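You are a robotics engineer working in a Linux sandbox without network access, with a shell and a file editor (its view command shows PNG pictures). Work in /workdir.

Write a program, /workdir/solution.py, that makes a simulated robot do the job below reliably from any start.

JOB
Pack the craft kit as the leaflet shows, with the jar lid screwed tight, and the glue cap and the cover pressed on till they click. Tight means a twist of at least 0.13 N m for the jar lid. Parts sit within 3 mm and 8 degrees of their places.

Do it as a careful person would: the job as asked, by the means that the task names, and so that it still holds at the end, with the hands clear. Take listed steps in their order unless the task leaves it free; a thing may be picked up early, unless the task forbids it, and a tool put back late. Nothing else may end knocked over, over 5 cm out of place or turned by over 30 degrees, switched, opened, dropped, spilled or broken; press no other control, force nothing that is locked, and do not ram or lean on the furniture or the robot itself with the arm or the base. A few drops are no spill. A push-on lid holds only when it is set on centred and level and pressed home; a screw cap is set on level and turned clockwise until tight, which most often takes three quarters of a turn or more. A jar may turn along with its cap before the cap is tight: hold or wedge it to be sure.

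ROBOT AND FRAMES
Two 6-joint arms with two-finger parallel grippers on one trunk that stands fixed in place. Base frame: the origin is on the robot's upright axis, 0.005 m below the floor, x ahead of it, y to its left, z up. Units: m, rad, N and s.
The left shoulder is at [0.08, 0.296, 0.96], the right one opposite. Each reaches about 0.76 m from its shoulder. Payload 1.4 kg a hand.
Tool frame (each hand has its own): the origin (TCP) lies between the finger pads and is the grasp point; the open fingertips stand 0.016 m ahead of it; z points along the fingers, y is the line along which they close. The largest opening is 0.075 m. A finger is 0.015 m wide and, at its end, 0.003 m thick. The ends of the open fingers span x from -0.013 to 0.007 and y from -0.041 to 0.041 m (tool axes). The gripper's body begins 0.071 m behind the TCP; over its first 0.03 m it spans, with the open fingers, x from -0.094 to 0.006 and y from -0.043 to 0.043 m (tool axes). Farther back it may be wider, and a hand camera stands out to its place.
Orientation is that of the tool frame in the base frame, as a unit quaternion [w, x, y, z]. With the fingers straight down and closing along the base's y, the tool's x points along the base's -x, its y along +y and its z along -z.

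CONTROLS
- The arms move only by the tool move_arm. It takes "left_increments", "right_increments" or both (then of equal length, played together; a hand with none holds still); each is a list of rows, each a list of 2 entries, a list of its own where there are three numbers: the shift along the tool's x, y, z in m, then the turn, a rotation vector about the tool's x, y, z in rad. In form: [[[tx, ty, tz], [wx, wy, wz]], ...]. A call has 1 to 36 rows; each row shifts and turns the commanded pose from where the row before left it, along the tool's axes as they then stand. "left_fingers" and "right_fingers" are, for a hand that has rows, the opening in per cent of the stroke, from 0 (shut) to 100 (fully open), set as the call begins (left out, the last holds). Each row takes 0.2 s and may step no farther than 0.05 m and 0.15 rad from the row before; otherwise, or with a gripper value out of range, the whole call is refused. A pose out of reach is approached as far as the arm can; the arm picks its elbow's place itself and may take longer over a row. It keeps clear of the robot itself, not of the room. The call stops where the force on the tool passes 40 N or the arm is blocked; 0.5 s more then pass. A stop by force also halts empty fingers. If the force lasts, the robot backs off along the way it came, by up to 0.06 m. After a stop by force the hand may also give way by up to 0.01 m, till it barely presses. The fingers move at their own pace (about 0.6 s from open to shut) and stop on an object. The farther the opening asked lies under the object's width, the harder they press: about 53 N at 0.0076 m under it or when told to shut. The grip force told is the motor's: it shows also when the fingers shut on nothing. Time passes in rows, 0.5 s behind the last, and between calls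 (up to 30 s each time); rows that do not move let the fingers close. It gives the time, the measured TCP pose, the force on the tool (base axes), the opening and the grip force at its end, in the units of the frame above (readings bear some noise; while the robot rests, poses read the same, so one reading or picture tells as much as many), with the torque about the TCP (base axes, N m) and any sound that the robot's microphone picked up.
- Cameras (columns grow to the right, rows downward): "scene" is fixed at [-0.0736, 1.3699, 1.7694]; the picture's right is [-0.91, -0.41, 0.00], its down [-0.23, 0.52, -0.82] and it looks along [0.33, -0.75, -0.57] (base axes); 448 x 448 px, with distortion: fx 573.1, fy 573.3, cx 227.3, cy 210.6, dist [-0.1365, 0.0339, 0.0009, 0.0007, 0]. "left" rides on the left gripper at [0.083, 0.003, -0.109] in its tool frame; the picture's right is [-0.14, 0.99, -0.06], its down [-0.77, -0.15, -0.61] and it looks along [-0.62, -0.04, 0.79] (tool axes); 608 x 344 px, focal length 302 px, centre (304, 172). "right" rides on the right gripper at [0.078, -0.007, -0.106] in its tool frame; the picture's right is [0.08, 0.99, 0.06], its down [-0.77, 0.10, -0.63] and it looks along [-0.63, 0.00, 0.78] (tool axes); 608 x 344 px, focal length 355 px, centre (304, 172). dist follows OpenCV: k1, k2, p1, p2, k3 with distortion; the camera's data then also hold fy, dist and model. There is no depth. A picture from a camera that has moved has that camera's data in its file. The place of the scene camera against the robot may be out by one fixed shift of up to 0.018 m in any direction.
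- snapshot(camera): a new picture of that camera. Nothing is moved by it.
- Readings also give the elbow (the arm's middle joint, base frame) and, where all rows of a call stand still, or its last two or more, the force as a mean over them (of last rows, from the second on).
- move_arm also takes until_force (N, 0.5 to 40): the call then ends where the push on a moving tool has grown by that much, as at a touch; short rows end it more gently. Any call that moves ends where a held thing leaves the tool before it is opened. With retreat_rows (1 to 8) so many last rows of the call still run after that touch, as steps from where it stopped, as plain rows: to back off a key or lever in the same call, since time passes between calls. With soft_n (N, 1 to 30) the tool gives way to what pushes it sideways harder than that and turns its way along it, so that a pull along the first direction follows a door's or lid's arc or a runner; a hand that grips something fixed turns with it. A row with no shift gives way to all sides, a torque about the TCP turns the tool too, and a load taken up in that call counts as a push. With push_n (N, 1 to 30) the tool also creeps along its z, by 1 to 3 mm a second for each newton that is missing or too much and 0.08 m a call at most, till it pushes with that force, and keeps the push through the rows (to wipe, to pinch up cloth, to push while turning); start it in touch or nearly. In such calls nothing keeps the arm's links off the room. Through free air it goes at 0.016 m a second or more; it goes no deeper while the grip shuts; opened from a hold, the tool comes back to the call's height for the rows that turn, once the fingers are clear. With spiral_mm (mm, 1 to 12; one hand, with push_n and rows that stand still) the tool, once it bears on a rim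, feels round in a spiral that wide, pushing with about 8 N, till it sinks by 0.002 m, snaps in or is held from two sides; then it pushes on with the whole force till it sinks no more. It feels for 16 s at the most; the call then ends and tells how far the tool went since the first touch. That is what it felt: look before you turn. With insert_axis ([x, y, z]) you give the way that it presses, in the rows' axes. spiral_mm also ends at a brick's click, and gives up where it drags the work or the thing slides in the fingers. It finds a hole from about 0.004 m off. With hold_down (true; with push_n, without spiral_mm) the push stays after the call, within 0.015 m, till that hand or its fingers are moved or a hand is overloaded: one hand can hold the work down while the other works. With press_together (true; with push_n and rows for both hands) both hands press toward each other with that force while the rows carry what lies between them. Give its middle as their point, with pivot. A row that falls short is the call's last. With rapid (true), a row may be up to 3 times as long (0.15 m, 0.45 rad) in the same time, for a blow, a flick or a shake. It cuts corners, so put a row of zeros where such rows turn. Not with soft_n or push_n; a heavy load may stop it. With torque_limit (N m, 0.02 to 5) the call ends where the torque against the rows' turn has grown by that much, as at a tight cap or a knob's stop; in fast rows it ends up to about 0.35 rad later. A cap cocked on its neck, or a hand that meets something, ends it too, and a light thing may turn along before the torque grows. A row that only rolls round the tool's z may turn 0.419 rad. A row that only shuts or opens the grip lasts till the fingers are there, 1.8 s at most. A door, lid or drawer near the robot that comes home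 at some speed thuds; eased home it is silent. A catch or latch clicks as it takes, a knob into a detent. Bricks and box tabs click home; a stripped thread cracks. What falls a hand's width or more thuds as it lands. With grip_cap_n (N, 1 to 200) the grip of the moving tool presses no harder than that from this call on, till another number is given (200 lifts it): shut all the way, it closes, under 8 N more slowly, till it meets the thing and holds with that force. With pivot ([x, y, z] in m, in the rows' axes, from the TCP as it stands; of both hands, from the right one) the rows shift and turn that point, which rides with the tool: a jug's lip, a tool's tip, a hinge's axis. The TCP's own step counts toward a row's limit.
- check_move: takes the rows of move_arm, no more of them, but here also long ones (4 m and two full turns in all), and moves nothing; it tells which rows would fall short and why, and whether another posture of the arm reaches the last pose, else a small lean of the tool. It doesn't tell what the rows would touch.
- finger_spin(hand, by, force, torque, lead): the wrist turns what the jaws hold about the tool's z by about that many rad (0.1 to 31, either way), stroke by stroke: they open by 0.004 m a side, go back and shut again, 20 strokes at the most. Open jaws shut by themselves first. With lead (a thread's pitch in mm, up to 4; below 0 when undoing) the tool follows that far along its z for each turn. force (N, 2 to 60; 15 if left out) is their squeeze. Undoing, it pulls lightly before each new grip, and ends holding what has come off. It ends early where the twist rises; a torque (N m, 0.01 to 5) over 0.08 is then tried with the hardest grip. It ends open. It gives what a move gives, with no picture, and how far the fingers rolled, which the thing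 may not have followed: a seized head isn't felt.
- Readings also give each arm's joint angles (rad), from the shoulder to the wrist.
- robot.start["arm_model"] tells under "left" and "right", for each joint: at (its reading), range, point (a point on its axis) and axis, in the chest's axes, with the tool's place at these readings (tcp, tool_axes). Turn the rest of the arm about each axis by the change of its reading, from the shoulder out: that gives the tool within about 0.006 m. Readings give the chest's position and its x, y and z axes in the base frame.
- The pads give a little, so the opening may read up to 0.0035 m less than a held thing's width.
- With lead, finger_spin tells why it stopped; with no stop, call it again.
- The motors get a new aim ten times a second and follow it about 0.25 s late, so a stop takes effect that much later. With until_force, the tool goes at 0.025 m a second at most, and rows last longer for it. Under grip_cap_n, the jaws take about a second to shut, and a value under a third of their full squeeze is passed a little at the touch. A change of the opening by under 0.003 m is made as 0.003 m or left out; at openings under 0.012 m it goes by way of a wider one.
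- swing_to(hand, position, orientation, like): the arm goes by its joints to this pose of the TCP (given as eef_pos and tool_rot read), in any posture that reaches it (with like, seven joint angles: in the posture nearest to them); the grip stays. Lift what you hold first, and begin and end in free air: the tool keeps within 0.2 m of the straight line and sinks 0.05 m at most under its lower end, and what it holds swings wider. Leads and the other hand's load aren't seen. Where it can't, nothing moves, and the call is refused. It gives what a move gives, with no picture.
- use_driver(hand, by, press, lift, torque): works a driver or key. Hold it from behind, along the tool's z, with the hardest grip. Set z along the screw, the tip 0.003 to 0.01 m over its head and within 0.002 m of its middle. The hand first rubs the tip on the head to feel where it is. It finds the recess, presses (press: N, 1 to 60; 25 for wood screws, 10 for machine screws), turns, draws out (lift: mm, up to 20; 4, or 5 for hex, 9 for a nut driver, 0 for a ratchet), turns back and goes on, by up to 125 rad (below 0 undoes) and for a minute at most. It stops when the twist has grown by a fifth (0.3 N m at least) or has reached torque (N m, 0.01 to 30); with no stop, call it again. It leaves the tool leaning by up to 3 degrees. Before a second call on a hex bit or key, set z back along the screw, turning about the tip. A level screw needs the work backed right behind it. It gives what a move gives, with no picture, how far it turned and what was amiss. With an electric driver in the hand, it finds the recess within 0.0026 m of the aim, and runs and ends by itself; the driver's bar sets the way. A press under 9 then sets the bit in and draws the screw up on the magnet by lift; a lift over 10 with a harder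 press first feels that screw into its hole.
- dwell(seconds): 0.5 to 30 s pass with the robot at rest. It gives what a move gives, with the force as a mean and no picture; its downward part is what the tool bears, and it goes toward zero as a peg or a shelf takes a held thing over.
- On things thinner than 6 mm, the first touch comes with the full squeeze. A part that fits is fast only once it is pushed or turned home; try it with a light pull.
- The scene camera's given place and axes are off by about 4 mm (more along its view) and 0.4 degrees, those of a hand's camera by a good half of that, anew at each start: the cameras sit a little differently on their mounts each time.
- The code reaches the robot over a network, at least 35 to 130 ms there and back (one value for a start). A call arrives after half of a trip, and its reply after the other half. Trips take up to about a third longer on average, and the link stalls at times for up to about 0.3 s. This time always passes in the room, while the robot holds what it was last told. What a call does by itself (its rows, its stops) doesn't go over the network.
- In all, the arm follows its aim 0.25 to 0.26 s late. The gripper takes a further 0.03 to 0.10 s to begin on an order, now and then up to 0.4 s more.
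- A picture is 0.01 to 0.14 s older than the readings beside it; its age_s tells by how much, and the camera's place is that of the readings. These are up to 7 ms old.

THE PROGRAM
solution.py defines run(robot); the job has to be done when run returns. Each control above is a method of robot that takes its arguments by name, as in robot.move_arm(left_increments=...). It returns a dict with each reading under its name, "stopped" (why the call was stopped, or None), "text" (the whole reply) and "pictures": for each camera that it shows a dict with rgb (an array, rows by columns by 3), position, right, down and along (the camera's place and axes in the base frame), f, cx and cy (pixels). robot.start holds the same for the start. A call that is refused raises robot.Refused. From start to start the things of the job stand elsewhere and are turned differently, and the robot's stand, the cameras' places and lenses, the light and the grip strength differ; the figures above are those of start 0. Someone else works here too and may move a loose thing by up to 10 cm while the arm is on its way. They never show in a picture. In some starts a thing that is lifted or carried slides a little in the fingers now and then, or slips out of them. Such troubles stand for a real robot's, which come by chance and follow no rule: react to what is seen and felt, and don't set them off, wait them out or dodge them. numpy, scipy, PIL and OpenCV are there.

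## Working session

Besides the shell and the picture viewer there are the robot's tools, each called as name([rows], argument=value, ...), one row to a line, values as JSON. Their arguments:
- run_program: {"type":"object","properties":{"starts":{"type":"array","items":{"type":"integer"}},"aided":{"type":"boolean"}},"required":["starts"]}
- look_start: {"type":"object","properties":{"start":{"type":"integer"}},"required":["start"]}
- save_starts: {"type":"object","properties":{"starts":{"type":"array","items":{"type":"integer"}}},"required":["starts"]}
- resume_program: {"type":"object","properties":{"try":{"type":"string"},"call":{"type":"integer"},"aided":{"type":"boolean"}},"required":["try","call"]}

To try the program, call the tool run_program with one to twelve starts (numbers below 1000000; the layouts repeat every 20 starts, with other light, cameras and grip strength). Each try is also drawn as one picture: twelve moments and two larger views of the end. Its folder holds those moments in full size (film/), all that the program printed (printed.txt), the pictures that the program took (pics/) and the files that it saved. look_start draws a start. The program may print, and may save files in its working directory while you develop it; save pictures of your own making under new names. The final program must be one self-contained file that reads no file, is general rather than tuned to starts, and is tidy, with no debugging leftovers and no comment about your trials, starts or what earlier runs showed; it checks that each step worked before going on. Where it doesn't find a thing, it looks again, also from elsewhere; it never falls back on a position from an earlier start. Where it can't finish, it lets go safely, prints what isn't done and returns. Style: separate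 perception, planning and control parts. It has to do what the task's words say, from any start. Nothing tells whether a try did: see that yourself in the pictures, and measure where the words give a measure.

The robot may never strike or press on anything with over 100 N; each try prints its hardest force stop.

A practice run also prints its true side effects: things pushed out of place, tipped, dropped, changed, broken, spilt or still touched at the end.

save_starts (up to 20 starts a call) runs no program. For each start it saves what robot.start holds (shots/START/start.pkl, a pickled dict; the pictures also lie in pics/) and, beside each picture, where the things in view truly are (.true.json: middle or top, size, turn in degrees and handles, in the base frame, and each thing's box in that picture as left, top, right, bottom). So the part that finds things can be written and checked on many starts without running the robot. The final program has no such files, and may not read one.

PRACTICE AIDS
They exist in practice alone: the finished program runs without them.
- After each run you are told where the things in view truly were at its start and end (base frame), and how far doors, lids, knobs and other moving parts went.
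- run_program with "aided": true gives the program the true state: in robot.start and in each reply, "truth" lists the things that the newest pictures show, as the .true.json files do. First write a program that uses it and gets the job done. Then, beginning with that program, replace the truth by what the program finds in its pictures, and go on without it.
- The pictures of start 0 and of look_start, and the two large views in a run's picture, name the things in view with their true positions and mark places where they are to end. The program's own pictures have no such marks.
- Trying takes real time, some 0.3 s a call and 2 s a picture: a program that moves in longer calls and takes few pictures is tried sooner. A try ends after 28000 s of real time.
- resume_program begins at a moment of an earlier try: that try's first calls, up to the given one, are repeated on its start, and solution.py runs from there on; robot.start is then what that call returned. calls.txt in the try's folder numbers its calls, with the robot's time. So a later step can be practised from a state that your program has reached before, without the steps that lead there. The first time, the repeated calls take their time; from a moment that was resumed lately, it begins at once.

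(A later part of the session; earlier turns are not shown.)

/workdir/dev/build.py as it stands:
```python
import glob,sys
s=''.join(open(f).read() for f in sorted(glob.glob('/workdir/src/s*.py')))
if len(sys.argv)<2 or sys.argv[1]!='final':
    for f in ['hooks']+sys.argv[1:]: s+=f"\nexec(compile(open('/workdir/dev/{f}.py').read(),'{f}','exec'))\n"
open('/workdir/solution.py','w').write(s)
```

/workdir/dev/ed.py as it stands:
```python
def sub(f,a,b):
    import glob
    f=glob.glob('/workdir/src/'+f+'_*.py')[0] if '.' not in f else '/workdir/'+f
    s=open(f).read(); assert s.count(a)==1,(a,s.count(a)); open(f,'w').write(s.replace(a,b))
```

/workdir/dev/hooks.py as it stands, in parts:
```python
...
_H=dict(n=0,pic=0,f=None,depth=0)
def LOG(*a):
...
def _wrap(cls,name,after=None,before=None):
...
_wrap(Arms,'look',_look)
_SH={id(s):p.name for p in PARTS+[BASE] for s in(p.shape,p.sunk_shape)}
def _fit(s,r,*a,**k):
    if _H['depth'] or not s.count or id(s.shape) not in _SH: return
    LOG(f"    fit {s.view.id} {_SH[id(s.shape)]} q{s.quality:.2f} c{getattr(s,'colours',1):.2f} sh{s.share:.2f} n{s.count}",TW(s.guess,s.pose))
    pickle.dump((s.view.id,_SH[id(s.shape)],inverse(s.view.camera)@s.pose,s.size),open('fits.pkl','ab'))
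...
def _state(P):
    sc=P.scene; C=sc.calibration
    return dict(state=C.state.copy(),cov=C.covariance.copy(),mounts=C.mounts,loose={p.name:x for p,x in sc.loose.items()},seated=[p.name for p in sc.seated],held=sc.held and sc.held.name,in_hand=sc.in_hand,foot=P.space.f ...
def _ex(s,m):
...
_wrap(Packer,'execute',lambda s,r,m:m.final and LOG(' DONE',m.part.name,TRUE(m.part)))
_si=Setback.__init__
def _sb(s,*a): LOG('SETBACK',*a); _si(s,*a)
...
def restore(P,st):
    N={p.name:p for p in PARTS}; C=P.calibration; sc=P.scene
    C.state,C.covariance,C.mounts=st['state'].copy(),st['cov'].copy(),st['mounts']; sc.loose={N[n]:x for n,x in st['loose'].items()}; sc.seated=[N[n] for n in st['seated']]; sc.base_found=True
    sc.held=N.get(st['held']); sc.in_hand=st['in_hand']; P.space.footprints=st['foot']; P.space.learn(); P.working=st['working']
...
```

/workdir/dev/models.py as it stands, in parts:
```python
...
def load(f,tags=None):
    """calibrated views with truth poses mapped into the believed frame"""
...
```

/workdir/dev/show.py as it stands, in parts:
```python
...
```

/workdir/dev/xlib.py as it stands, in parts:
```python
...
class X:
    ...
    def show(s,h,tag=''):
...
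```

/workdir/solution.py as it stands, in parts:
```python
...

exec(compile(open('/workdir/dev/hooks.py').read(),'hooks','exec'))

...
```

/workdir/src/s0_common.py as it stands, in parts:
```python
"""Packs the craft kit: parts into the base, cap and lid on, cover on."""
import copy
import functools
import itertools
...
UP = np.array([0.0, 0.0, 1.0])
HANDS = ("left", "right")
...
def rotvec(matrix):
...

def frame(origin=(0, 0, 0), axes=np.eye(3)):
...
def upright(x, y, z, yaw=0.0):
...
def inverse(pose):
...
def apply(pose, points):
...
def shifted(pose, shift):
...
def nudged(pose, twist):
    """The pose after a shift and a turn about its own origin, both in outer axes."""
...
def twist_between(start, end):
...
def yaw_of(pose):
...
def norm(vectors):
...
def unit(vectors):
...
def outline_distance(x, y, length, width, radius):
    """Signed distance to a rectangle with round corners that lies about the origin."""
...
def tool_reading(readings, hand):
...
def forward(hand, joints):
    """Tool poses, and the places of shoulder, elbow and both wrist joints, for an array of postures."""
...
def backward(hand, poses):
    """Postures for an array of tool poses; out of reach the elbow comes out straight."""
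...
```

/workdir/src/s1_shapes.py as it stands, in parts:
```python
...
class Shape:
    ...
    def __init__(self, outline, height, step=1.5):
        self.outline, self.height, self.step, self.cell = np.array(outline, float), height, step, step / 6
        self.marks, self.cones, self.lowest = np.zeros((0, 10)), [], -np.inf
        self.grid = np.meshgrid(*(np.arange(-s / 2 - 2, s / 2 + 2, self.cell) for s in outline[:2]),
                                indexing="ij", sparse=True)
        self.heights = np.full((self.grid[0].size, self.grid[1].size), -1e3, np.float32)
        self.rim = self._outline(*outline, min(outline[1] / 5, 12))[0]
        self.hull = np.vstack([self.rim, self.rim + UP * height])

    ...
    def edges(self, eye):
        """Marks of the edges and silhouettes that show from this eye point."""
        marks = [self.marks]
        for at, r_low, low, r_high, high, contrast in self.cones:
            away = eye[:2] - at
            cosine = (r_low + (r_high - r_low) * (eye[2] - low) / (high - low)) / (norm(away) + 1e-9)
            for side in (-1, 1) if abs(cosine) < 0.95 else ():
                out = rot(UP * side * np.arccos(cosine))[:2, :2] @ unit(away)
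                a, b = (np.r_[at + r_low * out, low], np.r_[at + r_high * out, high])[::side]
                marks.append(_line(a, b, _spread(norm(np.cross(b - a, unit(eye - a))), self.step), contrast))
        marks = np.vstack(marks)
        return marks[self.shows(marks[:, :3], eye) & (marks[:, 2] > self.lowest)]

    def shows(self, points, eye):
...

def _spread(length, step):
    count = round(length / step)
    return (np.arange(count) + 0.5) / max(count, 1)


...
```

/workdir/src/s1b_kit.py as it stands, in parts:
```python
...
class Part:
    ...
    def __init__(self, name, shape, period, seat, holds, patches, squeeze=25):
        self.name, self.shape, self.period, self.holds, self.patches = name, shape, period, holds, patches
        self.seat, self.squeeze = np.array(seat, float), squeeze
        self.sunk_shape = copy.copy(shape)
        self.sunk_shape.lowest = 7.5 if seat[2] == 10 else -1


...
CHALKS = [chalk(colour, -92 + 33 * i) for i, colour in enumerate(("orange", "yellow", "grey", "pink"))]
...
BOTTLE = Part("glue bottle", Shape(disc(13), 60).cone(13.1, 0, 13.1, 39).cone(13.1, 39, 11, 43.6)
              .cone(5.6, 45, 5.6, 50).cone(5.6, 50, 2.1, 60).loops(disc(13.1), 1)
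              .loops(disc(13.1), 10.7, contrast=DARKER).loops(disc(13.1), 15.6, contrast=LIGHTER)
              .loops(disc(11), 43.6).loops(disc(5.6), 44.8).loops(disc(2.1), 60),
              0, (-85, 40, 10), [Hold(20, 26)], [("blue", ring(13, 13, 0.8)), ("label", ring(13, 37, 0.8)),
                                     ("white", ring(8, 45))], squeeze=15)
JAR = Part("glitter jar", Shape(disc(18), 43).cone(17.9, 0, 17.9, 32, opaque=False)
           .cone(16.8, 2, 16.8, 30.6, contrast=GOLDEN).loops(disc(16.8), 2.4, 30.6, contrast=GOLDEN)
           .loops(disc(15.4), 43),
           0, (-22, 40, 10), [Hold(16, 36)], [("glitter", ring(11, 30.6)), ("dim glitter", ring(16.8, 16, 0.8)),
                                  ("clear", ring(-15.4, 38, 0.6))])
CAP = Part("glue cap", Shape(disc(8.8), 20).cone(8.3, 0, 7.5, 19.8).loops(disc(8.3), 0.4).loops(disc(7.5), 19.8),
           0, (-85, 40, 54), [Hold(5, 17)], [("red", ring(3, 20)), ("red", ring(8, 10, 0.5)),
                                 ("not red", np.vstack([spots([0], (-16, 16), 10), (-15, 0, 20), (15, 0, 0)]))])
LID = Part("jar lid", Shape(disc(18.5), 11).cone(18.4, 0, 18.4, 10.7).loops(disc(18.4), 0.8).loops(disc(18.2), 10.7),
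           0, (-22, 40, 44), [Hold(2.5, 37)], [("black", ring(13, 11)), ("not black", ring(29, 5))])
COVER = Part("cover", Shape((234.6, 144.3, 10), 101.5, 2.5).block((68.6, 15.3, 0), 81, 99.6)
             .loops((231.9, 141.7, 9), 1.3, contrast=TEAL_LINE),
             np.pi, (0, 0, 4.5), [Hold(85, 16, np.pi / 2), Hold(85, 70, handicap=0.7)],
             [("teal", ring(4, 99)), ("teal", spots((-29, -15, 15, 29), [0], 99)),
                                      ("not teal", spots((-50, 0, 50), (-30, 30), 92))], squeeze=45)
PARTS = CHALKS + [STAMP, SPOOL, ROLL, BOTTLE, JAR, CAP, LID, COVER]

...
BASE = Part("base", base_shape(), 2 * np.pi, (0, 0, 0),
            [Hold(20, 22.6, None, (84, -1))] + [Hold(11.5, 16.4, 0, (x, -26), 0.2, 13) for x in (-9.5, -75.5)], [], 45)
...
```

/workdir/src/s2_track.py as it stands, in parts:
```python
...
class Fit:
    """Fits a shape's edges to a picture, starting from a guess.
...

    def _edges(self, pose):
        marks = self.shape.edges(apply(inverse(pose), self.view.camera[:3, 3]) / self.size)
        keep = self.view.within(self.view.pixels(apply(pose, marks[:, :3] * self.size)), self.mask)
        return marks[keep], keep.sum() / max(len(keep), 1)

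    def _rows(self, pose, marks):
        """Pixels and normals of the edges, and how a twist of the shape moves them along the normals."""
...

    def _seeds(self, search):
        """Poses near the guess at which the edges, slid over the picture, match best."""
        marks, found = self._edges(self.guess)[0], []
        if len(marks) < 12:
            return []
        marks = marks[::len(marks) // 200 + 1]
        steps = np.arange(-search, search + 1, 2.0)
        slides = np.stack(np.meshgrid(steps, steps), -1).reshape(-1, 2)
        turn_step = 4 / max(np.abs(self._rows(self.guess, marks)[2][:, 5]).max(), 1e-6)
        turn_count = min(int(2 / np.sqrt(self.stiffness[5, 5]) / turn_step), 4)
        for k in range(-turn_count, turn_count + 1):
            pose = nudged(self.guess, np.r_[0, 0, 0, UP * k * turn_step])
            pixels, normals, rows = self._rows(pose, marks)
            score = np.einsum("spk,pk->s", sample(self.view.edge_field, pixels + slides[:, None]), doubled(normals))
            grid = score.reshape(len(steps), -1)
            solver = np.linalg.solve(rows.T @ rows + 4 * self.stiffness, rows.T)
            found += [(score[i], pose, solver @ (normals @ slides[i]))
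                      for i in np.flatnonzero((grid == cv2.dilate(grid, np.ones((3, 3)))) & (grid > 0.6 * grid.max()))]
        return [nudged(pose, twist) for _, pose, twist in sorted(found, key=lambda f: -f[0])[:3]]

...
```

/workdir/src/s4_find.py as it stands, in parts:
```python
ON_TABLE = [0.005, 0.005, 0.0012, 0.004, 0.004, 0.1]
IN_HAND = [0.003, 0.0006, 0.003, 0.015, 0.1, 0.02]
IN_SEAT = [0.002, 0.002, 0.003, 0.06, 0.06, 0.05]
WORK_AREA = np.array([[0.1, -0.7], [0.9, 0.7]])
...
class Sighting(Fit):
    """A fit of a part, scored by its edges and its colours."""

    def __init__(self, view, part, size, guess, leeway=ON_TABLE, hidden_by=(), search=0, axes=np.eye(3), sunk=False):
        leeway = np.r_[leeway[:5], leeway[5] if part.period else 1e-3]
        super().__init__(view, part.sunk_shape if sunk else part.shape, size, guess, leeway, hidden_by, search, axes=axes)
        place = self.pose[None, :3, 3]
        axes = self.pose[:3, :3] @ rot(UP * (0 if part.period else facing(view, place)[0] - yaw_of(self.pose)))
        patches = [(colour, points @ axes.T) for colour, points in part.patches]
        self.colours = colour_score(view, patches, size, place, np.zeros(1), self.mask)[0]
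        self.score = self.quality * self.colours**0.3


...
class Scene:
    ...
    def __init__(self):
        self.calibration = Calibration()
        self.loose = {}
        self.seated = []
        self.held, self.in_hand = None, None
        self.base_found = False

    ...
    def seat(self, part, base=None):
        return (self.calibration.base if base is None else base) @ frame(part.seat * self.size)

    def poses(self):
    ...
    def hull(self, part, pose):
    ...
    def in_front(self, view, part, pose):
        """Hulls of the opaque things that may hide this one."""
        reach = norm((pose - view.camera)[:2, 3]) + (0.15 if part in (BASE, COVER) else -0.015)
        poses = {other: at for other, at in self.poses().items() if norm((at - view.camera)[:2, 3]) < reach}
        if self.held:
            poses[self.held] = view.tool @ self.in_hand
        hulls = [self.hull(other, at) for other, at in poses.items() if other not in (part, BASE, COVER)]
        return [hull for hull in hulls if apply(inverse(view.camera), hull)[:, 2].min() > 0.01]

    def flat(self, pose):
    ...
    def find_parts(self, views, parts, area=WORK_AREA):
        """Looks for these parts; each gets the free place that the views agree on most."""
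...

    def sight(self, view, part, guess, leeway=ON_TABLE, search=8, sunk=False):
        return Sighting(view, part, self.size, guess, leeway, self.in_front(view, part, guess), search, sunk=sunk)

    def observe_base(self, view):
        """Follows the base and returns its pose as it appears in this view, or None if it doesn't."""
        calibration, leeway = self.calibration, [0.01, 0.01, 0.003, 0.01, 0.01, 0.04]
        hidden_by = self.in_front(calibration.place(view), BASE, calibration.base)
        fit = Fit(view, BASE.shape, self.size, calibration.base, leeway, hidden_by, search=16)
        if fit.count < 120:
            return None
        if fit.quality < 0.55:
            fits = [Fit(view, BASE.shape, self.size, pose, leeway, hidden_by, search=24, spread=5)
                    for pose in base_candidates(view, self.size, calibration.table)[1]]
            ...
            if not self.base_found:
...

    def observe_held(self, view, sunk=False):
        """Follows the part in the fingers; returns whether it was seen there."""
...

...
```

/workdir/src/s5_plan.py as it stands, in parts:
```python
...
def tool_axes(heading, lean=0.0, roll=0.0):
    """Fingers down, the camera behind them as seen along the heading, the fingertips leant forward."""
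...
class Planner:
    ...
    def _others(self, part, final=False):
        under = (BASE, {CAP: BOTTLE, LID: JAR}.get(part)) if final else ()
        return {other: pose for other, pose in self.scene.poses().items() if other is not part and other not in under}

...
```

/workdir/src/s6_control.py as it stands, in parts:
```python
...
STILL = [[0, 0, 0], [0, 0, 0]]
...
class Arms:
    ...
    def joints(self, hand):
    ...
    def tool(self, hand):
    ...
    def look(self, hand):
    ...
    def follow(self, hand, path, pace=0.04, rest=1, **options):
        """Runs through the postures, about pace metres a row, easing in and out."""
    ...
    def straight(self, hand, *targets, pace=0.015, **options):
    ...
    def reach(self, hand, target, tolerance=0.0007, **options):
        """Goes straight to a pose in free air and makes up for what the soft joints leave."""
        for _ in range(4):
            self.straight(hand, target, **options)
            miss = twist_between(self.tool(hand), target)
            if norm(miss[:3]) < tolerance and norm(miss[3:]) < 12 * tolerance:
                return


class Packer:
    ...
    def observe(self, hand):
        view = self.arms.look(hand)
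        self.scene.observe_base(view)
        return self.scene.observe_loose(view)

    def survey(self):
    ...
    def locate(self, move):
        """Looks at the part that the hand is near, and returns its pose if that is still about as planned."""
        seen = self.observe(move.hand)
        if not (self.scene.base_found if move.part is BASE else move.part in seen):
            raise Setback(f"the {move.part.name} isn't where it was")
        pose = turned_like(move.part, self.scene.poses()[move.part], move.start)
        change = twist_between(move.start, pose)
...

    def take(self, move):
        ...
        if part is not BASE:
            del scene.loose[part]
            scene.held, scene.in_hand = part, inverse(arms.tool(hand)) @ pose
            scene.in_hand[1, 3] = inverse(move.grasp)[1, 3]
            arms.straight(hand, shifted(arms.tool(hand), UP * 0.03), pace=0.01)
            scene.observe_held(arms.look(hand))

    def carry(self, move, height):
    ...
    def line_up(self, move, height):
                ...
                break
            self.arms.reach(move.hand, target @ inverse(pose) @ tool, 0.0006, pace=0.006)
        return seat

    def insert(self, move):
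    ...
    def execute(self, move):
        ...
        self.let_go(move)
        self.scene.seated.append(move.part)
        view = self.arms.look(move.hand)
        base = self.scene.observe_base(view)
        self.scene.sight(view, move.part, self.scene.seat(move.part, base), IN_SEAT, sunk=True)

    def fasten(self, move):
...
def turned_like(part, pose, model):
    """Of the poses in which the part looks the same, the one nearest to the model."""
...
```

View /workdir/v/a.png

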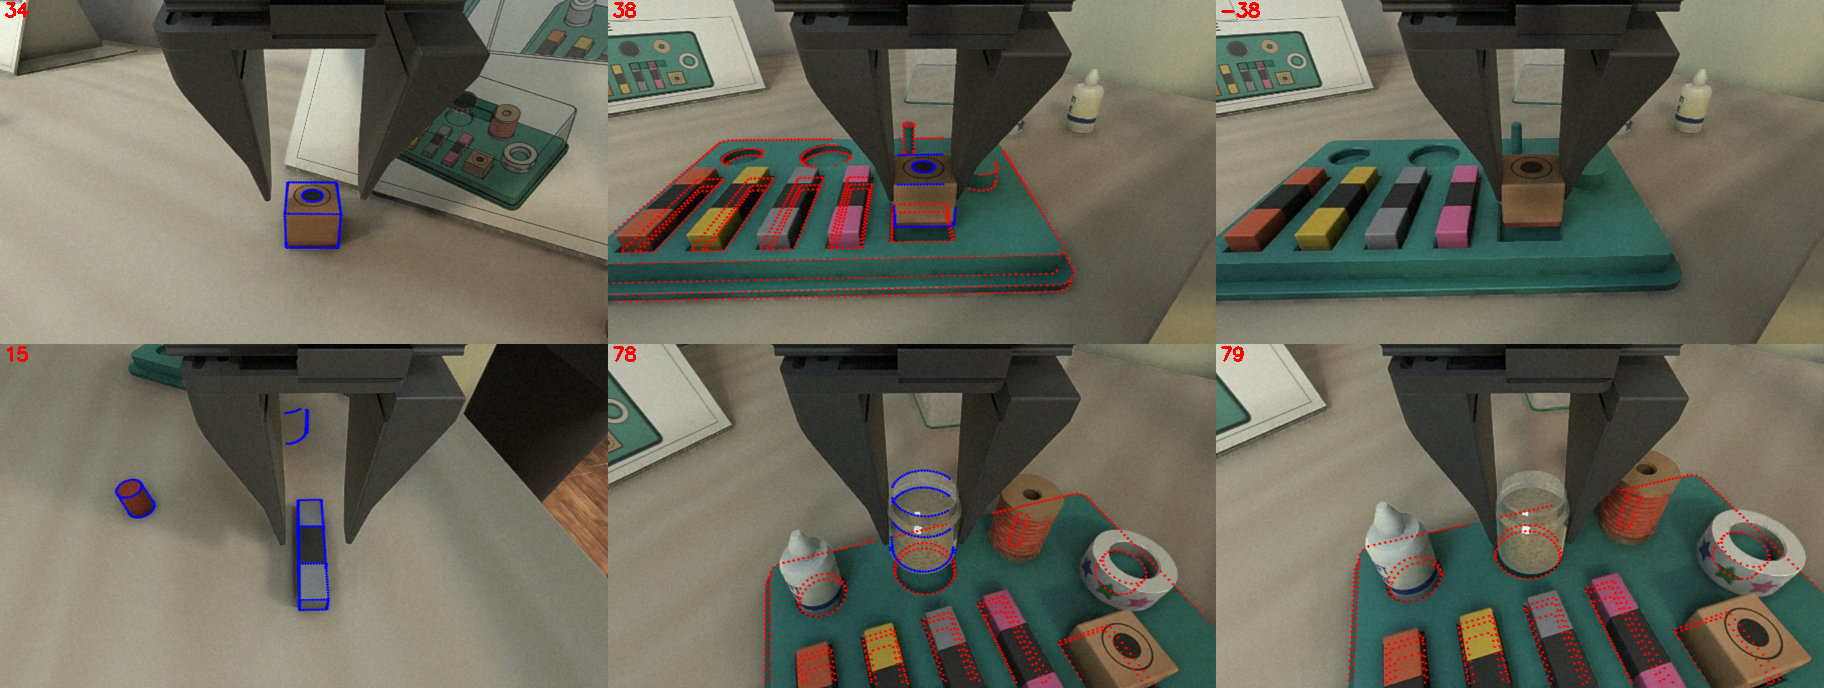

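```bash
cd /workdir/dev && python - <<'E'
from ed import sub
sub('s1b',"""        self.sunk_shape = copy.copy(shape)
        self.sunk_shape.lowest = 7.5 if seat[2] == 10 else -1
""","")
sub('s0',"import copy\n","")
sub('s1',"self.marks, self.cones, self.lowest = np.zeros((0, 10)), [], -np.inf","self.marks, self.cones = np.zeros((0, 10)), []")
sub('s1',"marks[self.shows(marks[:, :3], eye) & (marks[:, 2] > self.lowest)]","marks[self.shows(marks[:, :3], eye)]")
sub('s1',"""def _spread(length, step):""",'''class Group:
    """Shapes that stand together and hide each other. A member is (shape, place, stride); stride 0 only hides."""

    def __init__(self, members):
        self.members = members

    def edges(self, eye):
        marks = np.vstack([shape.edges(eye - at)[::stride] + np.r_[at, np.zeros(7)]
                           for shape, at, stride in self.members if stride])
        for shape, at, _ in self.members:
            near = outline_distance(*(marks[:, :2] - at[:2]).T, *shape.outline) < 2 * shape.height
            near[near] = ~shape.shows(marks[near, :3] - at, eye - at)
            marks = marks[~near]
        return marks


def _spread(length, step):''')
sub('s4',"hidden_by=(), search=0, axes=np.eye(3), sunk=False):","hidden_by=(), search=0, axes=np.eye(3), shape=None):")
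sub('s4',"part.sunk_shape if sunk else part.shape","shape or part.shape")
sub('s4',"leeway=ON_TABLE, search=8, sunk=False):","leeway=ON_TABLE, search=8):")
sub('s4',", search, sunk=sunk)",", search)")
sub('s4',"IN_HAND = [0.003, 0.0006, 0.003, 0.015, 0.1, 0.02]","""JUST_GRIPPED = [0.002, 0.0006, 0.0015, 0.008, 0.004, 0.015]
SLID_IN_HAND = [0.004, 0.0006, 0.004, 0.015, 0.1, 0.02]""")
sub('s4',"self.seated = []","self.seated = {}")
sub('s4',"""        return (self.calibration.base if base is None else base) @ frame(part.seat * self.size)
""","""        return (self.calibration.base if base is None else base) @ frame(self.place(part) * self.size)

    def place(self, part):
        \"\"\"Where the part sits in the base, or is to; cap and lid go where their bottle and jar were seen.\"\"\"
        under = self.seated.get(CARRIER.get(part), part.seat)
        return self.seated.get(part, np.r_[under[:2], part.seat[2]])

    def in_kit(self, part):
        \"\"\"The part's shape among what is seated. The base counts the edges of the seated parts as its own.\"\"\"
        others = [other for other in (BASE, *self.seated) if other not in (part, COVER)]
        return Group([(part.shape, np.zeros(3), 1)] +
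                     [(other.shape, self.place(other) - self.place(part), 3 * (part is BASE)) for other in others])
""")
sub('s4',"""        poses = {other: at for other, at in self.poses().items() if norm((at - view.camera)[:2, 3]) < reach}
""","""        poses = self.loose if part is BASE or part in self.seated else self.poses()
        poses = {other: at for other, at in poses.items() if norm((at - view.camera)[:2, 3]) < reach}
""")
sub('s4',"[0.01, 0.01, 0.003, 0.01, 0.01, 0.04]\n","[0.01, 0.01, 0.003, 0.007, 0.007, 0.04]\n        shape = self.in_kit(BASE)\n")
sub('s4',"fit = Fit(view, BASE.shape, self.size, calibration.base, leeway","fit = Fit(view, shape, self.size, calibration.base, leeway")
sub('s4',"fits = [Fit(view, BASE.shape, self.size, pose, leeway","fits = [Fit(view, shape, self.size, pose, leeway")
s=open('../src/s4_find.py').read(); a=s.index("    def observe_held"); s=s[:a]+'''    def _sight_held(self, view, guess, leeway, search, shape=None):
        closing = view.tool[:3, 1]
        ahead = unit(np.cross(closing, UP))
        axes = np.c_[ahead, closing, np.cross(ahead, closing)]
        return Sighting(view, self.held, self.size, guess, leeway, (), search, axes, shape)

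    def observe_grip(self, view, part, pose, grasp):
        """Measures how a part that still stands on the table sits in the shut fingers."""
        self.loose.pop(part, None)
        self.held = part
        self.in_hand = nudged(inverse(grasp), twist_between(inverse(grasp), inverse(view.tool) @ pose) * [1, 0, 1, 0, 1, 0])
        sighting = self._sight_held(view, view.tool @ self.in_hand, JUST_GRIPPED, 6)
        if sighting.quality > self.SEEN:
            self.in_hand = inverse(view.tool) @ sighting.pose

    def observe_held(self, view, sunk=False):
        """Follows the part if it has slid in the fingers; returns whether it was seen there."""
        guess = view.tool @ self.in_hand
        turned = turned_like(self.held, guess, self.seat(self.held))
        sighting = self._sight_held(view, turned, SLID_IN_HAND, 14, self.in_kit(self.held) if sunk else None)
        if sighting.quality > self.SEEN and sighting.departure() > 0.8:
            self.in_hand = inverse(view.tool) @ sighting.pose @ inverse(turned) @ guess
        return sighting.quality > self.SEEN

    def observe_seated(self, view, part, base):
        """How far the part is off its seat at the most, or None if it doesn't show."""
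        seat = base @ frame(part.seat * self.size)
        sighting = Sighting(view, part, self.size, seat, IN_SEAT, self.in_front(view, part, seat), 12,
                            shape=self.in_kit(part))
        if sighting.quality < self.SEEN or sighting.share < 0.3:
            return None
        level = Sighting(view, part, self.size, seat, LEVEL_IN_SEAT, shape=sighting.shape)
        self.seated[part] = part.seat + np.clip(apply(inverse(seat), level.pose[:3, 3]) / self.size, -0.8, 0.8) * [1, 1, 0]
        return norm(self.hull(part, sighting.pose) - self.hull(part, seat)).max()

    def observe_loose(self, view):
        """Follows the loose parts, looks round for those that are gone, and returns the poses of the ones seen."""
        seen, gone = {}, {}
        for part, pose in self.loose.items():
            if norm((pose - view.camera)[:3, 3]) < 0.45:
                sighting = self.sight(view, part, pose, search=16)
                if sighting.share > 0.3 and sighting.score > self.SEEN:
                    self.loose[part] = self.flat(sighting.pose)
                    seen[part] = upright(*sighting.pose[:3, 3], yaw_of(sighting.pose))
                elif sighting.share > 0.6:
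                    gone[part] = pose
        for part, pose in gone.items():
            self.find_parts([view], [part], pose[:2, 3] + [[-0.14], [0.14]])
            if part in self.loose:
                seen[part] = self.loose[part]
            self.loose.setdefault(part, pose)
        return seen


'''
open('../src/s4_find.py','w').write(s)
sub('s4',"IN_SEAT = [0.002, 0.002, 0.003, 0.06, 0.06, 0.05]","IN_SEAT = [0.001, 0.001, 0.003, 0.06, 0.06, 0.03]\nLEVEL_IN_SEAT = [0.0008, 0.0008, 0.0002, 0.002, 0.002, 0.02]")
sub('s2',"""    def _edges(self, pose):""",'''    def departure(self):
        """By how many pixels the edges found lie off those of the guess."""
        rows = self._rows(self.pose, self._edges(self.pose)[0])[2]
        return np.sqrt(np.mean(np.square(rows @ twist_between(self.pose, self.guess))))

    def _edges(self, pose):''')
sub('s1b',"PARTS = CHALKS","CARRIER = {CAP: BOTTLE, LID: JAR}\nPARTS = CHALKS")
sub('s5',"{CAP: BOTTLE, LID: JAR}.get(part)","CARRIER.get(part)")
sub('s6',"""        self.scene.observe_base(view)
        return self.scene.observe_loose(view)
""","""        base = self.scene.observe_base(view)
        return {BASE: base, **self.scene.observe_loose(view)}
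""")
sub('s6',"""        seen = self.observe(move.hand)
        if not (self.scene.base_found if move.part is BASE else move.part in seen):
""","""        seen = self.observe(move.hand).get(move.part)
        if seen is None:
""")
sub('s6',"pose = turned_like(move.part, self.scene.poses()[move.part], move.start)","pose = turned_like(move.part, seen, move.start)")
sub('s6',"""            del scene.loose[part]
            scene.held, scene.in_hand = part, inverse(arms.tool(hand)) @ pose
            scene.in_hand[1, 3] = inverse(move.grasp)[1, 3]
""","""            scene.observe_grip(arms.look(hand), part, pose, move.grasp)
""")
sub('s6',"""pace=0.01)
            scene.observe_held(arms.look(hand))
""","""pace=0.01)
""")
sub('s6',"self.scene.seated.append(move.part)","self.scene.seated[move.part] = self.scene.place(move.part)")
sub('s6',"self.scene.sight(view, move.part, self.scene.seat(move.part, base), IN_SEAT, sunk=True)","self.scene.observe_seated(view, move.part, base)")
sub('s6',"""        for _ in range(4):
            self.straight(hand, target, **options)
            miss = twist_between(self.tool(hand), target)
            if norm(miss[:3]) < tolerance and norm(miss[3:]) < 12 * tolerance:
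""","""        for gain in (1, 0.9, 0.6, 0.6):
            self.straight(hand, nudged(self.tool(hand), gain * twist_between(self.tool(hand), target)), **options)
            miss = twist_between(self.tool(hand), target)
            if norm(miss[:3] * [1, 1, 0.6]) < tolerance and norm(miss[3:]) < 12 * tolerance:
""")
sub('s6',"0.0006, pace=0.006)","0.0008, pace=0.006)")
sub('dev/hooks.py',"_SH={id(s):p.name for p in PARTS+[BASE] for s in(p.shape,p.sunk_shape)}","_SH={id(p.shape):p.name for p in PARTS+[BASE]}")
sub('dev/hooks.py',"""    if _H['depth'] or not s.count or id(s.shape) not in _SH: return
""","""    sh=s.shape.members[0][0] if isinstance(s.shape,Group) else s.shape
    if _H['depth'] or not s.count or id(sh) not in _SH: return
""")
s=open('hooks.py').read().replace("_SH[id(s.shape)]","_SH[id(sh)]").replace("seated=[p.name for p in sc.seated]","seated={p.name:x for p,x in sc.seated.items()}").replace("sc.seated=[N[n] for n in st['seated']]","sc.seated={N[n]:(st['seated'][n] if isinstance(st['seated'],dict) else N[n].seat) for n in st['seated']}")
s=s.replace("_si=Setback","_wrap(Scene,'observe_seated',lambda s,r,v,p,b:LOG(' gauge seated',p.name,r and round(r*1000,1),s.seated[p]-p.seat))\n_wrap(Fit,'departure',lambda s,r:LOG(f'    dep {r:.2f}'))\n_si=Setback")
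open('hooks.py','w').write(s)
E
sed -n 300,304p ../runs/014_start106/calls.txt; echo 014 302 > resume.txt; python build.py x_res
```

```text
300 426.6 s move_arm
301 429.2 s move_arm
302 429.3 s snapshot
303 432.9 s move_arm
304 435.8 s move_arm
```

resume_program(try="014_start106", call=302, aided=true)

```text
start 106: the program ran to its end; ended at 673 s after 93 calls; force stops 0; side effects: ck cover is still touched; picture: runs/015_start106/film.png
truly, at the start (base frame, m): kit base middle [0.497, 0.026, 0.767], turned -136.0 degrees; chalk pastel middle [0.522, 0.196, 0.755], turned 6.0 degrees; chalk pastel middle [0.388, 0.413, 0.755], turned -123.0 degrees; chalk pastel middle [0.361, 0.239, 0.755], turned 172.0 degrees; chalk pastel middle [0.287, -0.067, 0.755], turned -83.0 degrees; glue bottle middle [0.362, -0.269, 0.776], turned 129.0 degrees; glitter jar middle [0.347, 0.14, 0.768], turned -109.0 degrees; yarn spool middle [0.608, 0.163, 0.768], turned 56.0 degrees; sticker roll middle [0.406, -0.213, 0.757], turned -19.0 degrees; stamp block middle [0.591, 0.311, 0.761], turned -56.0 degrees; bottle cap middle [0.46, 0.188, 0.757], turned -178.0 degrees; jar lid middle [0.267, 0.385, 0.753], turned 83.0 degrees; kit cover middle [0.564, -0.295, 0.795], turned 141.0 degrees
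truly, at the end (base frame, m): kit base middle [0.384, -0.042, 0.767], turned -124.0 degrees; chalk pastel middle [0.411, 0.042, 0.764], turned 56.0 degrees; chalk pastel middle [0.394, 0.016, 0.764], turned -124.0 degrees; chalk pastel middle [0.377, -0.009, 0.764], turned -124.0 degrees; chalk pastel middle [0.36, -0.034, 0.764], turned -123.0 degrees; glue bottle middle [0.459, 0.002, 0.785], turned 165.0 degrees; glitter jar middle [0.427, -0.047, 0.777], turned -133.0 degrees; yarn spool middle [0.437, -0.126, 0.768], turned 81.0 degrees; sticker roll middle [0.339, -0.106, 0.773], turned 58.0 degrees; stamp block middle [0.329, -0.057, 0.77], turned -124.0 degrees; bottle cap middle [0.459, 0.002, 0.809], turned 158.0 degrees; jar lid middle [0.427, -0.047, 0.797], turned -63.0 degrees; kit cover middle [0.383, -0.045, 0.867], turned -124.0 degrees; leaflet middle [0.747, 0.161, 0.88], turned -86.0 degrees
lost sight of the cover or its seat
olution.py", line 1530, in insert
    seat = self.line_up(move, entry + 0.003)
  File "solution.py", line 1516, in line_up
    tool, pose, seat = self.gauge(move)
                       ~~~~~~~~~~^^^^^^
  File "hooks", line 26, in f
  File "solution.py", line 1509, in gauge
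    raise Setback(f"lost sight of the {move.part.name} or its seat")
<run_path>.Setback: lost sight of the cover or its seat
```

```bash
cd /workdir && W=400 dev/lg 015 . "MOVE|gauge|DONE|SETB|CRASH|END|FIND|!#|push_n"
```

```text
MOVE @302 glitter jar seat left lean7 w36 cost0.0 [282.8 167.2] [409.9 -41.8] cpu1
 gauge [ 0.6  0.2 27.4 -0.2 -0.4 -0. ] TRUE [0.4 1.1] z[27.7 67.7] tilt0 yaw19.0
 gauge [ 0.5  0.3  9.9  0.3 -0.1 -0. ] TRUE [0.4 1.1] z[ 9.7 50.7] tilt1 yaw19.0
 gauge [ 0.1  0.3  0.2  0.6  0.2 -0. ] TRUE [0.4 1.1] z[-0.3 40.7] tilt1 yaw19.0
 gauge seated glitter jar 1.5 [-0.3 -0.7  0. ]
 DONE glitter jar TRUE [0.4 1.1] z[-0.3 39.7] tilt0 yaw19.0
MOVE @322 glue cap seat left lean7 w17 cost0.0 [446.6 188.5] [442.1   6.3] cpu2
 gauge [ 1.1 -0.8 43.3  2.8  3.4  0. ] TRUE [-0.2  2.1] z[44.8 63.8] tilt1 yaw285.0
 gauge [ 0.5 -0.8 27.4 -0.1 -0.   0. ] TRUE [0.4 1.2] z[27.8 47.8] tilt4 yaw285.0
 gauge [-0.6 -0.2 27.1 -0.2 -0.1  0. ] TRUE [ 0.6 -1. ] z[27.8 47.8] tilt4 yaw285.0
 gauge [-0.5 -0.1 25.3 -0.1  0.1  0. ] TRUE [ 0.1 -0.2] z[25.8 45.8] tilt4 yaw285.0
 gauge [ 0.2 -0.5  2.  -0.1  0.3 -0. ] TRUE [0.9 0.4] z[ 2.8 22.8] tilt4 yaw285.0
  #348 move l n10 t491.8 [448.   -3.2 823. ] F [-3.8  1.3  9.3] Mz 0.01 o 0.0148 {'push_n': 8} 
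  !#349 move l n10 t494.5 [447.7  -3.  821.1] F [ 1.  -0.5 17.1] Mz -0.03 o 0.0148 {'push_n': 16} heard: snap
  #350 move l n10 t497.1 [448.5  -3.7 816.5] F [-2.4  1.3 24.5] Mz 0.03 o 0.0151 {'push_n': 24} 
  #351 move l n10 t499.7 [447.1  -2.4 812. ] F [-4.3  2.1 29.4] Mz 0.0 o 0.0151 {'push_n': 30} 
 gauge seated glue cap 1.0 [-0.5  0.1  0. ]
 DONE glue cap TRUE [-1.1 -0.7] z[ 0.8 19.8] tilt0 yaw282.0
MOVE @355 jar lid seat left lean0 w37 cost0.7 [253.7 381.5] [410.5 -41.5] cpu5
 gauge [-3.6  1.1 25.6 -1.   3.3  0. ] TRUE [-0.3 -2.9] z[23.1 34.1] tilt0 yaw292.0
 gauge [ 0.2 -0.1 12.4 -0.   0.   0. ] TRUE [-1.7  1. ] z[ 9.1 22.1] tilt3 yaw292.0
 gauge [ 2.  -1.7 10.2 -0.6 -0.   0. ] TRUE [-1.1  3.8] z[ 8.1 19.1] tilt1 yaw292.0
  #374 move l n8 t533.5 [414.3 -60.7 817.6] F [0.1 1.6 9.7] Mz 0.01 o 0.0339 {'push_n': 6} 
  !#375 fing l n0 t566.4 [415.5 -62.8 821.7] F [ 1.6 -1.7  2.3] Mz 0.0 o 0.0336 {'hand': 'left', 'by': 4, 'force': 25, 'torque': 0.18, 'lead': 3} fingers rolled: 3.019 | strokes: 5 | stopped: the arm has no room for the strokes
  !#377 fing l n0 t646.1 [418.3 -64.5 829.5] F [-2.9  4.9 -0.3] Mz 0.0 o 0.0 {'hand': 'left', 'by': 4, 'force': 25, 'torque': 0.18, 'lead': 3} fingers rolled: 0.733 | strokes: 3 | stopped: the grip shut on nothing
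  !#379 fing l n0 t648.4 [418.3 -64.5 829.5] F [-3.  5.  0.] Mz 0.0 o 0.0 {'hand': 'left', 'by': 4, 'force': 25, 'torque': 0.18, 'lead': 3} fingers rolled: 0.0 | strokes: 0 | stopped: the jaws are shut, and hold nothing
 gauge seated jar lid 3.7 [0.8 0.8 0. ]
 DONE jar lid TRUE [0.5 1.3] z[ 3.1 14.1] tilt0 yaw61.0
MOVE @383 cover seat right lean14 w16 cost0.2 [ 553.9 -294.2] [374.  -43.6] cpu6
SETBACK lost sight of the cover or its seat
CRASH Traceback (most recent call last):
    tool, pose, seat = self.gauge(move)
  File "solution.py", line 1509, in gauge
END ['cover'] cpu7
```

```bash
cd /workdir/dev && ./lg 015 . "MOVE|fit [0-9]+ (glue cap|jar lid|cover)|dep" | sed -n '/MOVE @322/,$p' | cut -c1-110; tail -n 28 ../runs/015_start106/log.txt | head -12 | cut -c1-150
```

```text
MOVE @322 glue cap seat left lean7 w17 cost0.0 [446.6 188.5] [442.1   6.3] cpu2
    fit 8 glue cap q0.74 c0.95 sh1.00 n67 [ 0.4  0.1 -1.1 -0.1  0.  -0. ]
    fit 9 glue cap q0.72 c0.94 sh1.00 n68 [ 0.6  1.  -0.8 -0.  -0.   0. ]
    fit 10 glue cap q0.69 c0.92 sh0.34 n24 [ 0.1  0.   0.1 -0.1 -0.   0. ]
    fit 11 glue cap q0.88 c0.73 sh0.32 n23 [ 0.5 -0.5 -1.3  2.6  3.7  0. ]
    dep 1.16
    fit 12 glue cap q0.89 c0.77 sh0.32 n23 [ 0.1 -0.1 -0.1  0.1 -0.  -0. ]
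    dep 0.03
    fit 13 glue cap q0.88 c0.78 sh0.32 n23 [ 0.1 -0.1 -0.1  0.2  0.1 -0. ]
    dep 0.06
    fit 14 glue cap q0.89 c0.79 sh0.32 n23 [ 0.1 -0.1 -0.2  0.1  0.  -0. ]
    dep 0.05
    fit 15 glue cap q0.89 c0.79 sh0.32 n23 [-0.1 -0.   0.   0.2  0.1 -0. ]
    dep 0.09
    fit 16 glue cap q0.77 c0.93 sh1.00 n71 [-0.1  0.7  0.3  2.1  1.5 -0. ]
    fit 16 glue cap q0.74 c0.93 sh1.00 n71 [ 0.3  0.3  0.1  0.  -0.  -0. ]
MOVE @355 jar lid seat left lean0 w37 cost0.7 [253.7 381.5] [410.5 -41.5] cpu5
    fit 17 jar lid q0.83 c0.85 sh1.00 n119 [-2.1  2.4 -0.7  0.   0.   0. ]
    fit 18 jar lid q0.82 c0.82 sh1.00 n121 [-0.1  0.7  0.9 -0.   0.  -0. ]
    fit 19 jar lid q0.81 c0.55 sh0.60 n72 [ 0.2 -0.4  0.1  0.1 -0.1 -0. ]
    fit 20 jar lid q0.76 c0.32 sh0.59 n72 [-1.  -0.4  1.3 -0.9  3.1  0. ]
    dep 0.84
    fit 21 jar lid q0.74 c0.44 sh0.59 n72 [-0.1  0.   0.1  0.2  0.5 -0. ]
    dep 0.13
    fit 22 jar lid q0.80 c0.63 sh0.61 n74 [ 1.4  0.6 -2.1  0.8 -1.5  0. ]
    dep 0.52
    fit 26 jar lid q0.74 c0.84 sh1.00 n117 [ 0.7 -0.2  3.  -0.3  1.8  0. ]
    fit 26 jar lid q0.64 c0.83 sh1.00 n118 [ 0.5 -1.2  0.2 -0.   0.  -0. ]
MOVE @383 cover seat right lean14 w16 cost0.2 [ 553.9 -294.2] [374.  -43.6] cpu6
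    fit 27 cover q0.73 c0.91 sh0.68 n281 [ 2.1 -1.8 -1.5 -0.  -0.1 -0.3]
    fit 28 cover q0.73 c0.91 sh0.67 n278 [-0.3  0.  -0.5  0.   0.   0.1]
    fit 29 cover q0.70 c0.71 sh0.50 n206 [ 0.3 -0.6  0.5 -0.  -0.   0.1]
    fit 29 cover q0.70 c0.71 sh0.50 n206 [ 0.3 -0.6  0.5 -0.  -0.   0.1]
  #393 move r n7 t668.5 [ 561.9 -294.9  873.8] F [-0.6  0.  -2.1] Mz -0.01 o 0.0145  
  #394 move r n20 t673.2 [379.3 -41.4 925. ] F [2.2 1.5 0.2] Mz -0.04 o 0.0142  
  #395 pic 30
    fit 30 base q0.53 c1.00 sh0.60 n813 [-0.2  2.2  0.6 -0.1 -0.1 -0.1]
SETBACK lost sight of the cover or its seat
CRASH Traceback (most recent call last):
  File "hooks", line 74, in run
  File "x_res", line 8, in MAIN
  File "solution.py", line 1584, in attempt
    self.execute(move)
    ~~~~~~~~~~~~^^^^^^
```

```bash
cd /workdir/dev && python show.py 015 1 11 22 26 29 30 -4 -21 -30
```

```text
(no output)
```

View /workdir/v/a.png

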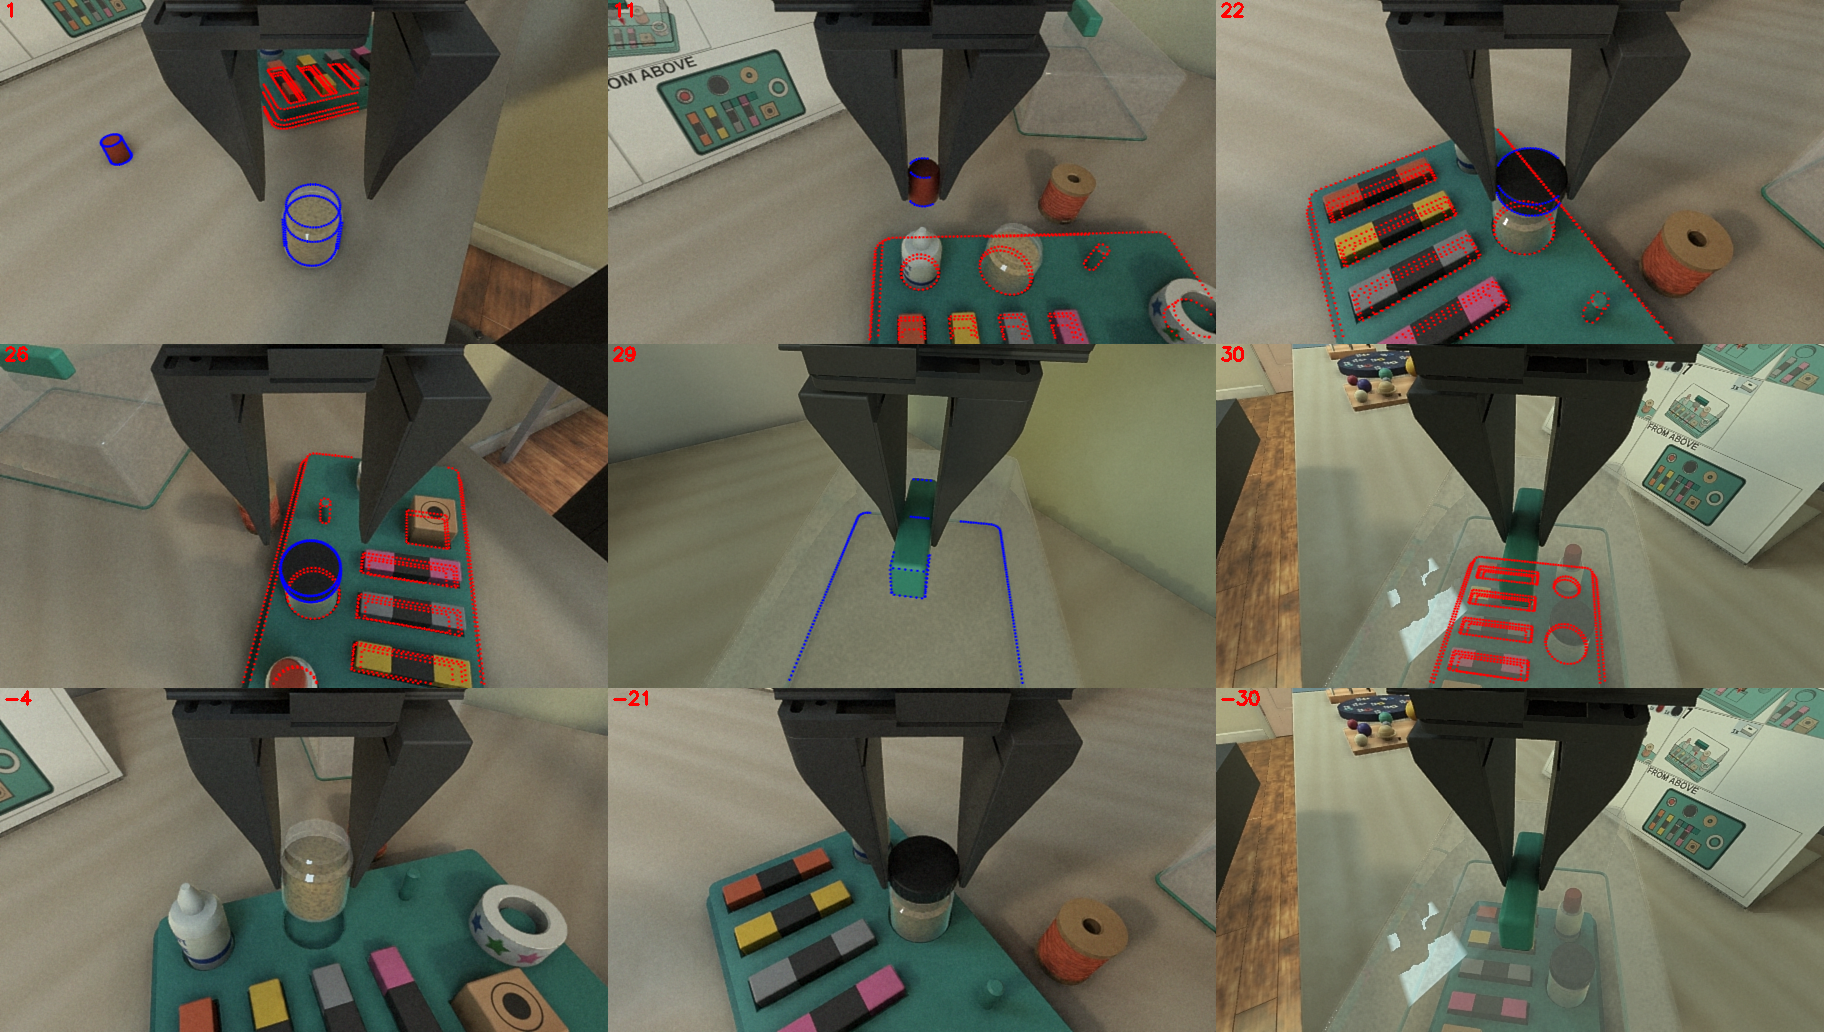

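```bash
cd /workdir && cat > dev/x_stiff.py <<'E'
def MAIN(P):
    A=P.arms; out=[]
    for h,xy,lean,roll in (('left',(0.44,0.32),0,0),('right',(0.3,-0.39),0.15,1.2)):
        T=frame((*xy,0.80),tool_axes(0,lean,roll)); A.follow(h,[A.joints(h),backward(h,shifted(T,UP*0.1)),backward(h,T)],0.02,rest=2,opening=0.02)
        aim=tool_reading(A.readings,h)
        def go(tw):
            nonlocal aim
            new=nudged(aim,np.array(tw,float)); s=inverse(aim)@new; aim=new
            A.readings=r=P.robot.move_arm(**{h+'_increments':[[s[:3,3].tolist(),rotvec(s).tolist()]]+[STILL]*3})
            out.append(dict(h=h,aim=backward(h,aim),q=A.joints(h),F=r[h+'_wrist_force'],M=r[h+'_moment'])); return r[h+'_wrist_force'][2]
        for _ in range(30):
            if go([0,0,-0.003,0,0,0])>22: break
        for k,a in((0,0.005),(1,0.005),(5,0.015)):
            for d in(1,1,1,-1,-1,-1,-1,-1,-1,1,1,1): go(np.eye(6)[k]*a*d)
        for _ in range(10): go([0,0,0.003,0,0,0])
    pickle.dump(out,open('stiff.pkl','wb'))
E
python dev/build.py x_stiff
cat > /tmp/a.py <<'E'
import sys; sys.path.insert(0,'/workdir/dev')
from models import *
np.set_printoptions(suppress=True,precision=2,linewidth=250)
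for f in glob.glob('/workdir/runs/016*/stiff.pkl'):
  D=pickle.load(open(f,'rb'))
  for h in HANDS:
    d=[x for x in D if x['h']==h]; tau=[];lag=[]
    for x in d:
        T=forward(h,x['q'])[0]; J=np.array([twist_between(T,forward(h,x['q']+1e-5*e)[0]) for e in np.eye(6)])/1e-5
        tau.append(-J@np.r_[x['F'],x['M']]); lag.append(x['aim']-x['q'])
    tau,lag=np.array(tau),np.array(lag)
    print(h,len(d),'k',np.array([np.polyfit(lag[:,j],tau[:,j],1)[0] for j in range(6)]),'r',np.array([np.corrcoef(lag[:,j],tau[:,j])[0,1] for j in range(6)]),'range',np.ptp(tau,axis=0),'res',np.array([np.std(tau[:,j]-np.polyval(np.polyfit(lag[:,j],tau[:,j],1),lag[:,j])) for j in range(6)]))
E
```

```text
(no output)
```

run_program(starts=[106,126], aided=true)

```text
start 106: the program ran to its end; ended at 185 s after 124 calls; force stops 0; side effects: none; picture: runs/016_start106/film.png
truly, at the start (base frame, m): kit base middle [0.497, 0.026, 0.767], turned -136.0 degrees; chalk pastel middle [0.522, 0.196, 0.755], turned 6.0 degrees; chalk pastel middle [0.388, 0.413, 0.755], turned -123.0 degrees; chalk pastel middle [0.361, 0.239, 0.755], turned 172.0 degrees; chalk pastel middle [0.287, -0.067, 0.755], turned -83.0 degrees; glue bottle middle [0.362, -0.269, 0.776], turned 129.0 degrees; glitter jar middle [0.347, 0.14, 0.768], turned -109.0 degrees; yarn spool middle [0.608, 0.163, 0.768], turned 56.0 degrees; sticker roll middle [0.406, -0.213, 0.757], turned -19.0 degrees; stamp block middle [0.591, 0.311, 0.761], turned -56.0 degrees; bottle cap middle [0.46, 0.188, 0.757], turned -178.0 degrees; jar lid middle [0.267, 0.385, 0.753], turned 83.0 degrees; kit cover middle [0.564, -0.295, 0.795], turned 141.0 degrees
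truly, at the end (base frame, m): kit base middle [0.497, 0.026, 0.767], turned -136.0 degrees; chalk pastel middle [0.522, 0.196, 0.755], turned 6.0 degrees; chalk pastel middle [0.388, 0.413, 0.755], turned -123.0 degrees; chalk pastel middle [0.361, 0.239, 0.755], turned 172.0 degrees; chalk pastel middle [0.287, -0.067, 0.755], turned -83.0 degrees; glue bottle middle [0.362, -0.269, 0.776], turned 129.0 degrees; glitter jar middle [0.347, 0.14, 0.768], turned -109.0 degrees; yarn spool middle [0.608, 0.163, 0.768], turned 56.0 degrees; sticker roll middle [0.406, -0.213, 0.757], turned -19.0 degrees; stamp block middle [0.591, 0.311, 0.761], turned -56.0 degrees; bottle cap middle [0.46, 0.188, 0.757], turned -178.0 degrees; jar lid middle [0.267, 0.385, 0.753], turned 83.0 degrees; kit cover middle [0.564, -0.295, 0.795], turned 141.0 degrees; leaflet middle [0.747, 0.161, 0.88], turned -86.0 degrees

start 126: the program ran to its end; ended at 187 s after 124 calls; force stops 0; side effects: none; picture: runs/016_start126/film.png
truly, at the start (base frame, m): kit base middle [0.497, 0.026, 0.767], turned -136.0 degrees; chalk pastel middle [0.522, 0.197, 0.755], turned 6.0 degrees; chalk pastel middle [0.388, 0.413, 0.755], turned -123.0 degrees; chalk pastel middle [0.361, 0.239, 0.755], turned 172.0 degrees; chalk pastel middle [0.288, -0.067, 0.755], turned -83.0 degrees; glue bottle middle [0.362, -0.269, 0.776], turned 129.0 degrees; glitter jar middle [0.347, 0.14, 0.768], turned -109.0 degrees; yarn spool middle [0.608, 0.163, 0.768], turned 56.0 degrees; sticker roll middle [0.406, -0.213, 0.757], turned -19.0 degrees; stamp block middle [0.591, 0.311, 0.761], turned -55.0 degrees; bottle cap middle [0.46, 0.188, 0.757], turned -178.0 degrees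; jar lid middle [0.266, 0.385, 0.753], turned 83.0 degrees; kit cover middle [0.564, -0.295, 0.795], turned 141.0 degrees
truly, at the end (base frame, m): kit base middle [0.497, 0.026, 0.767], turned -136.0 degrees; chalk pastel middle [0.522, 0.197, 0.755], turned 6.0 degrees; chalk pastel middle [0.388, 0.413, 0.755], turned -123.0 degrees; chalk pastel middle [0.361, 0.239, 0.755], turned 172.0 degrees; chalk pastel middle [0.288, -0.067, 0.755], turned -83.0 degrees; glue bottle middle [0.362, -0.269, 0.776], turned 129.0 degrees; glitter jar middle [0.347, 0.14, 0.768], turned -109.0 degrees; yarn spool middle [0.608, 0.163, 0.768], turned 56.0 degrees; sticker roll middle [0.406, -0.213, 0.757], turned -19.0 degrees; stamp block middle [0.591, 0.311, 0.761], turned -55.0 degrees; bottle cap middle [0.46, 0.188, 0.757], turned -178.0 degrees; jar lid middle [0.266, 0.385, 0.753], turned 83.0 degrees; kit cover middle [0.564, -0.295, 0.795], turned 141.0 degrees; leaflet middle [0.746, 0.161, 0.88], turned -86.0 degrees; jupiter ball middle [0.489, 0.667, 0.783], turned -86.0 degrees; venus ball middle [0.319, 0.655, 0.773], turned -86.0 degrees
```

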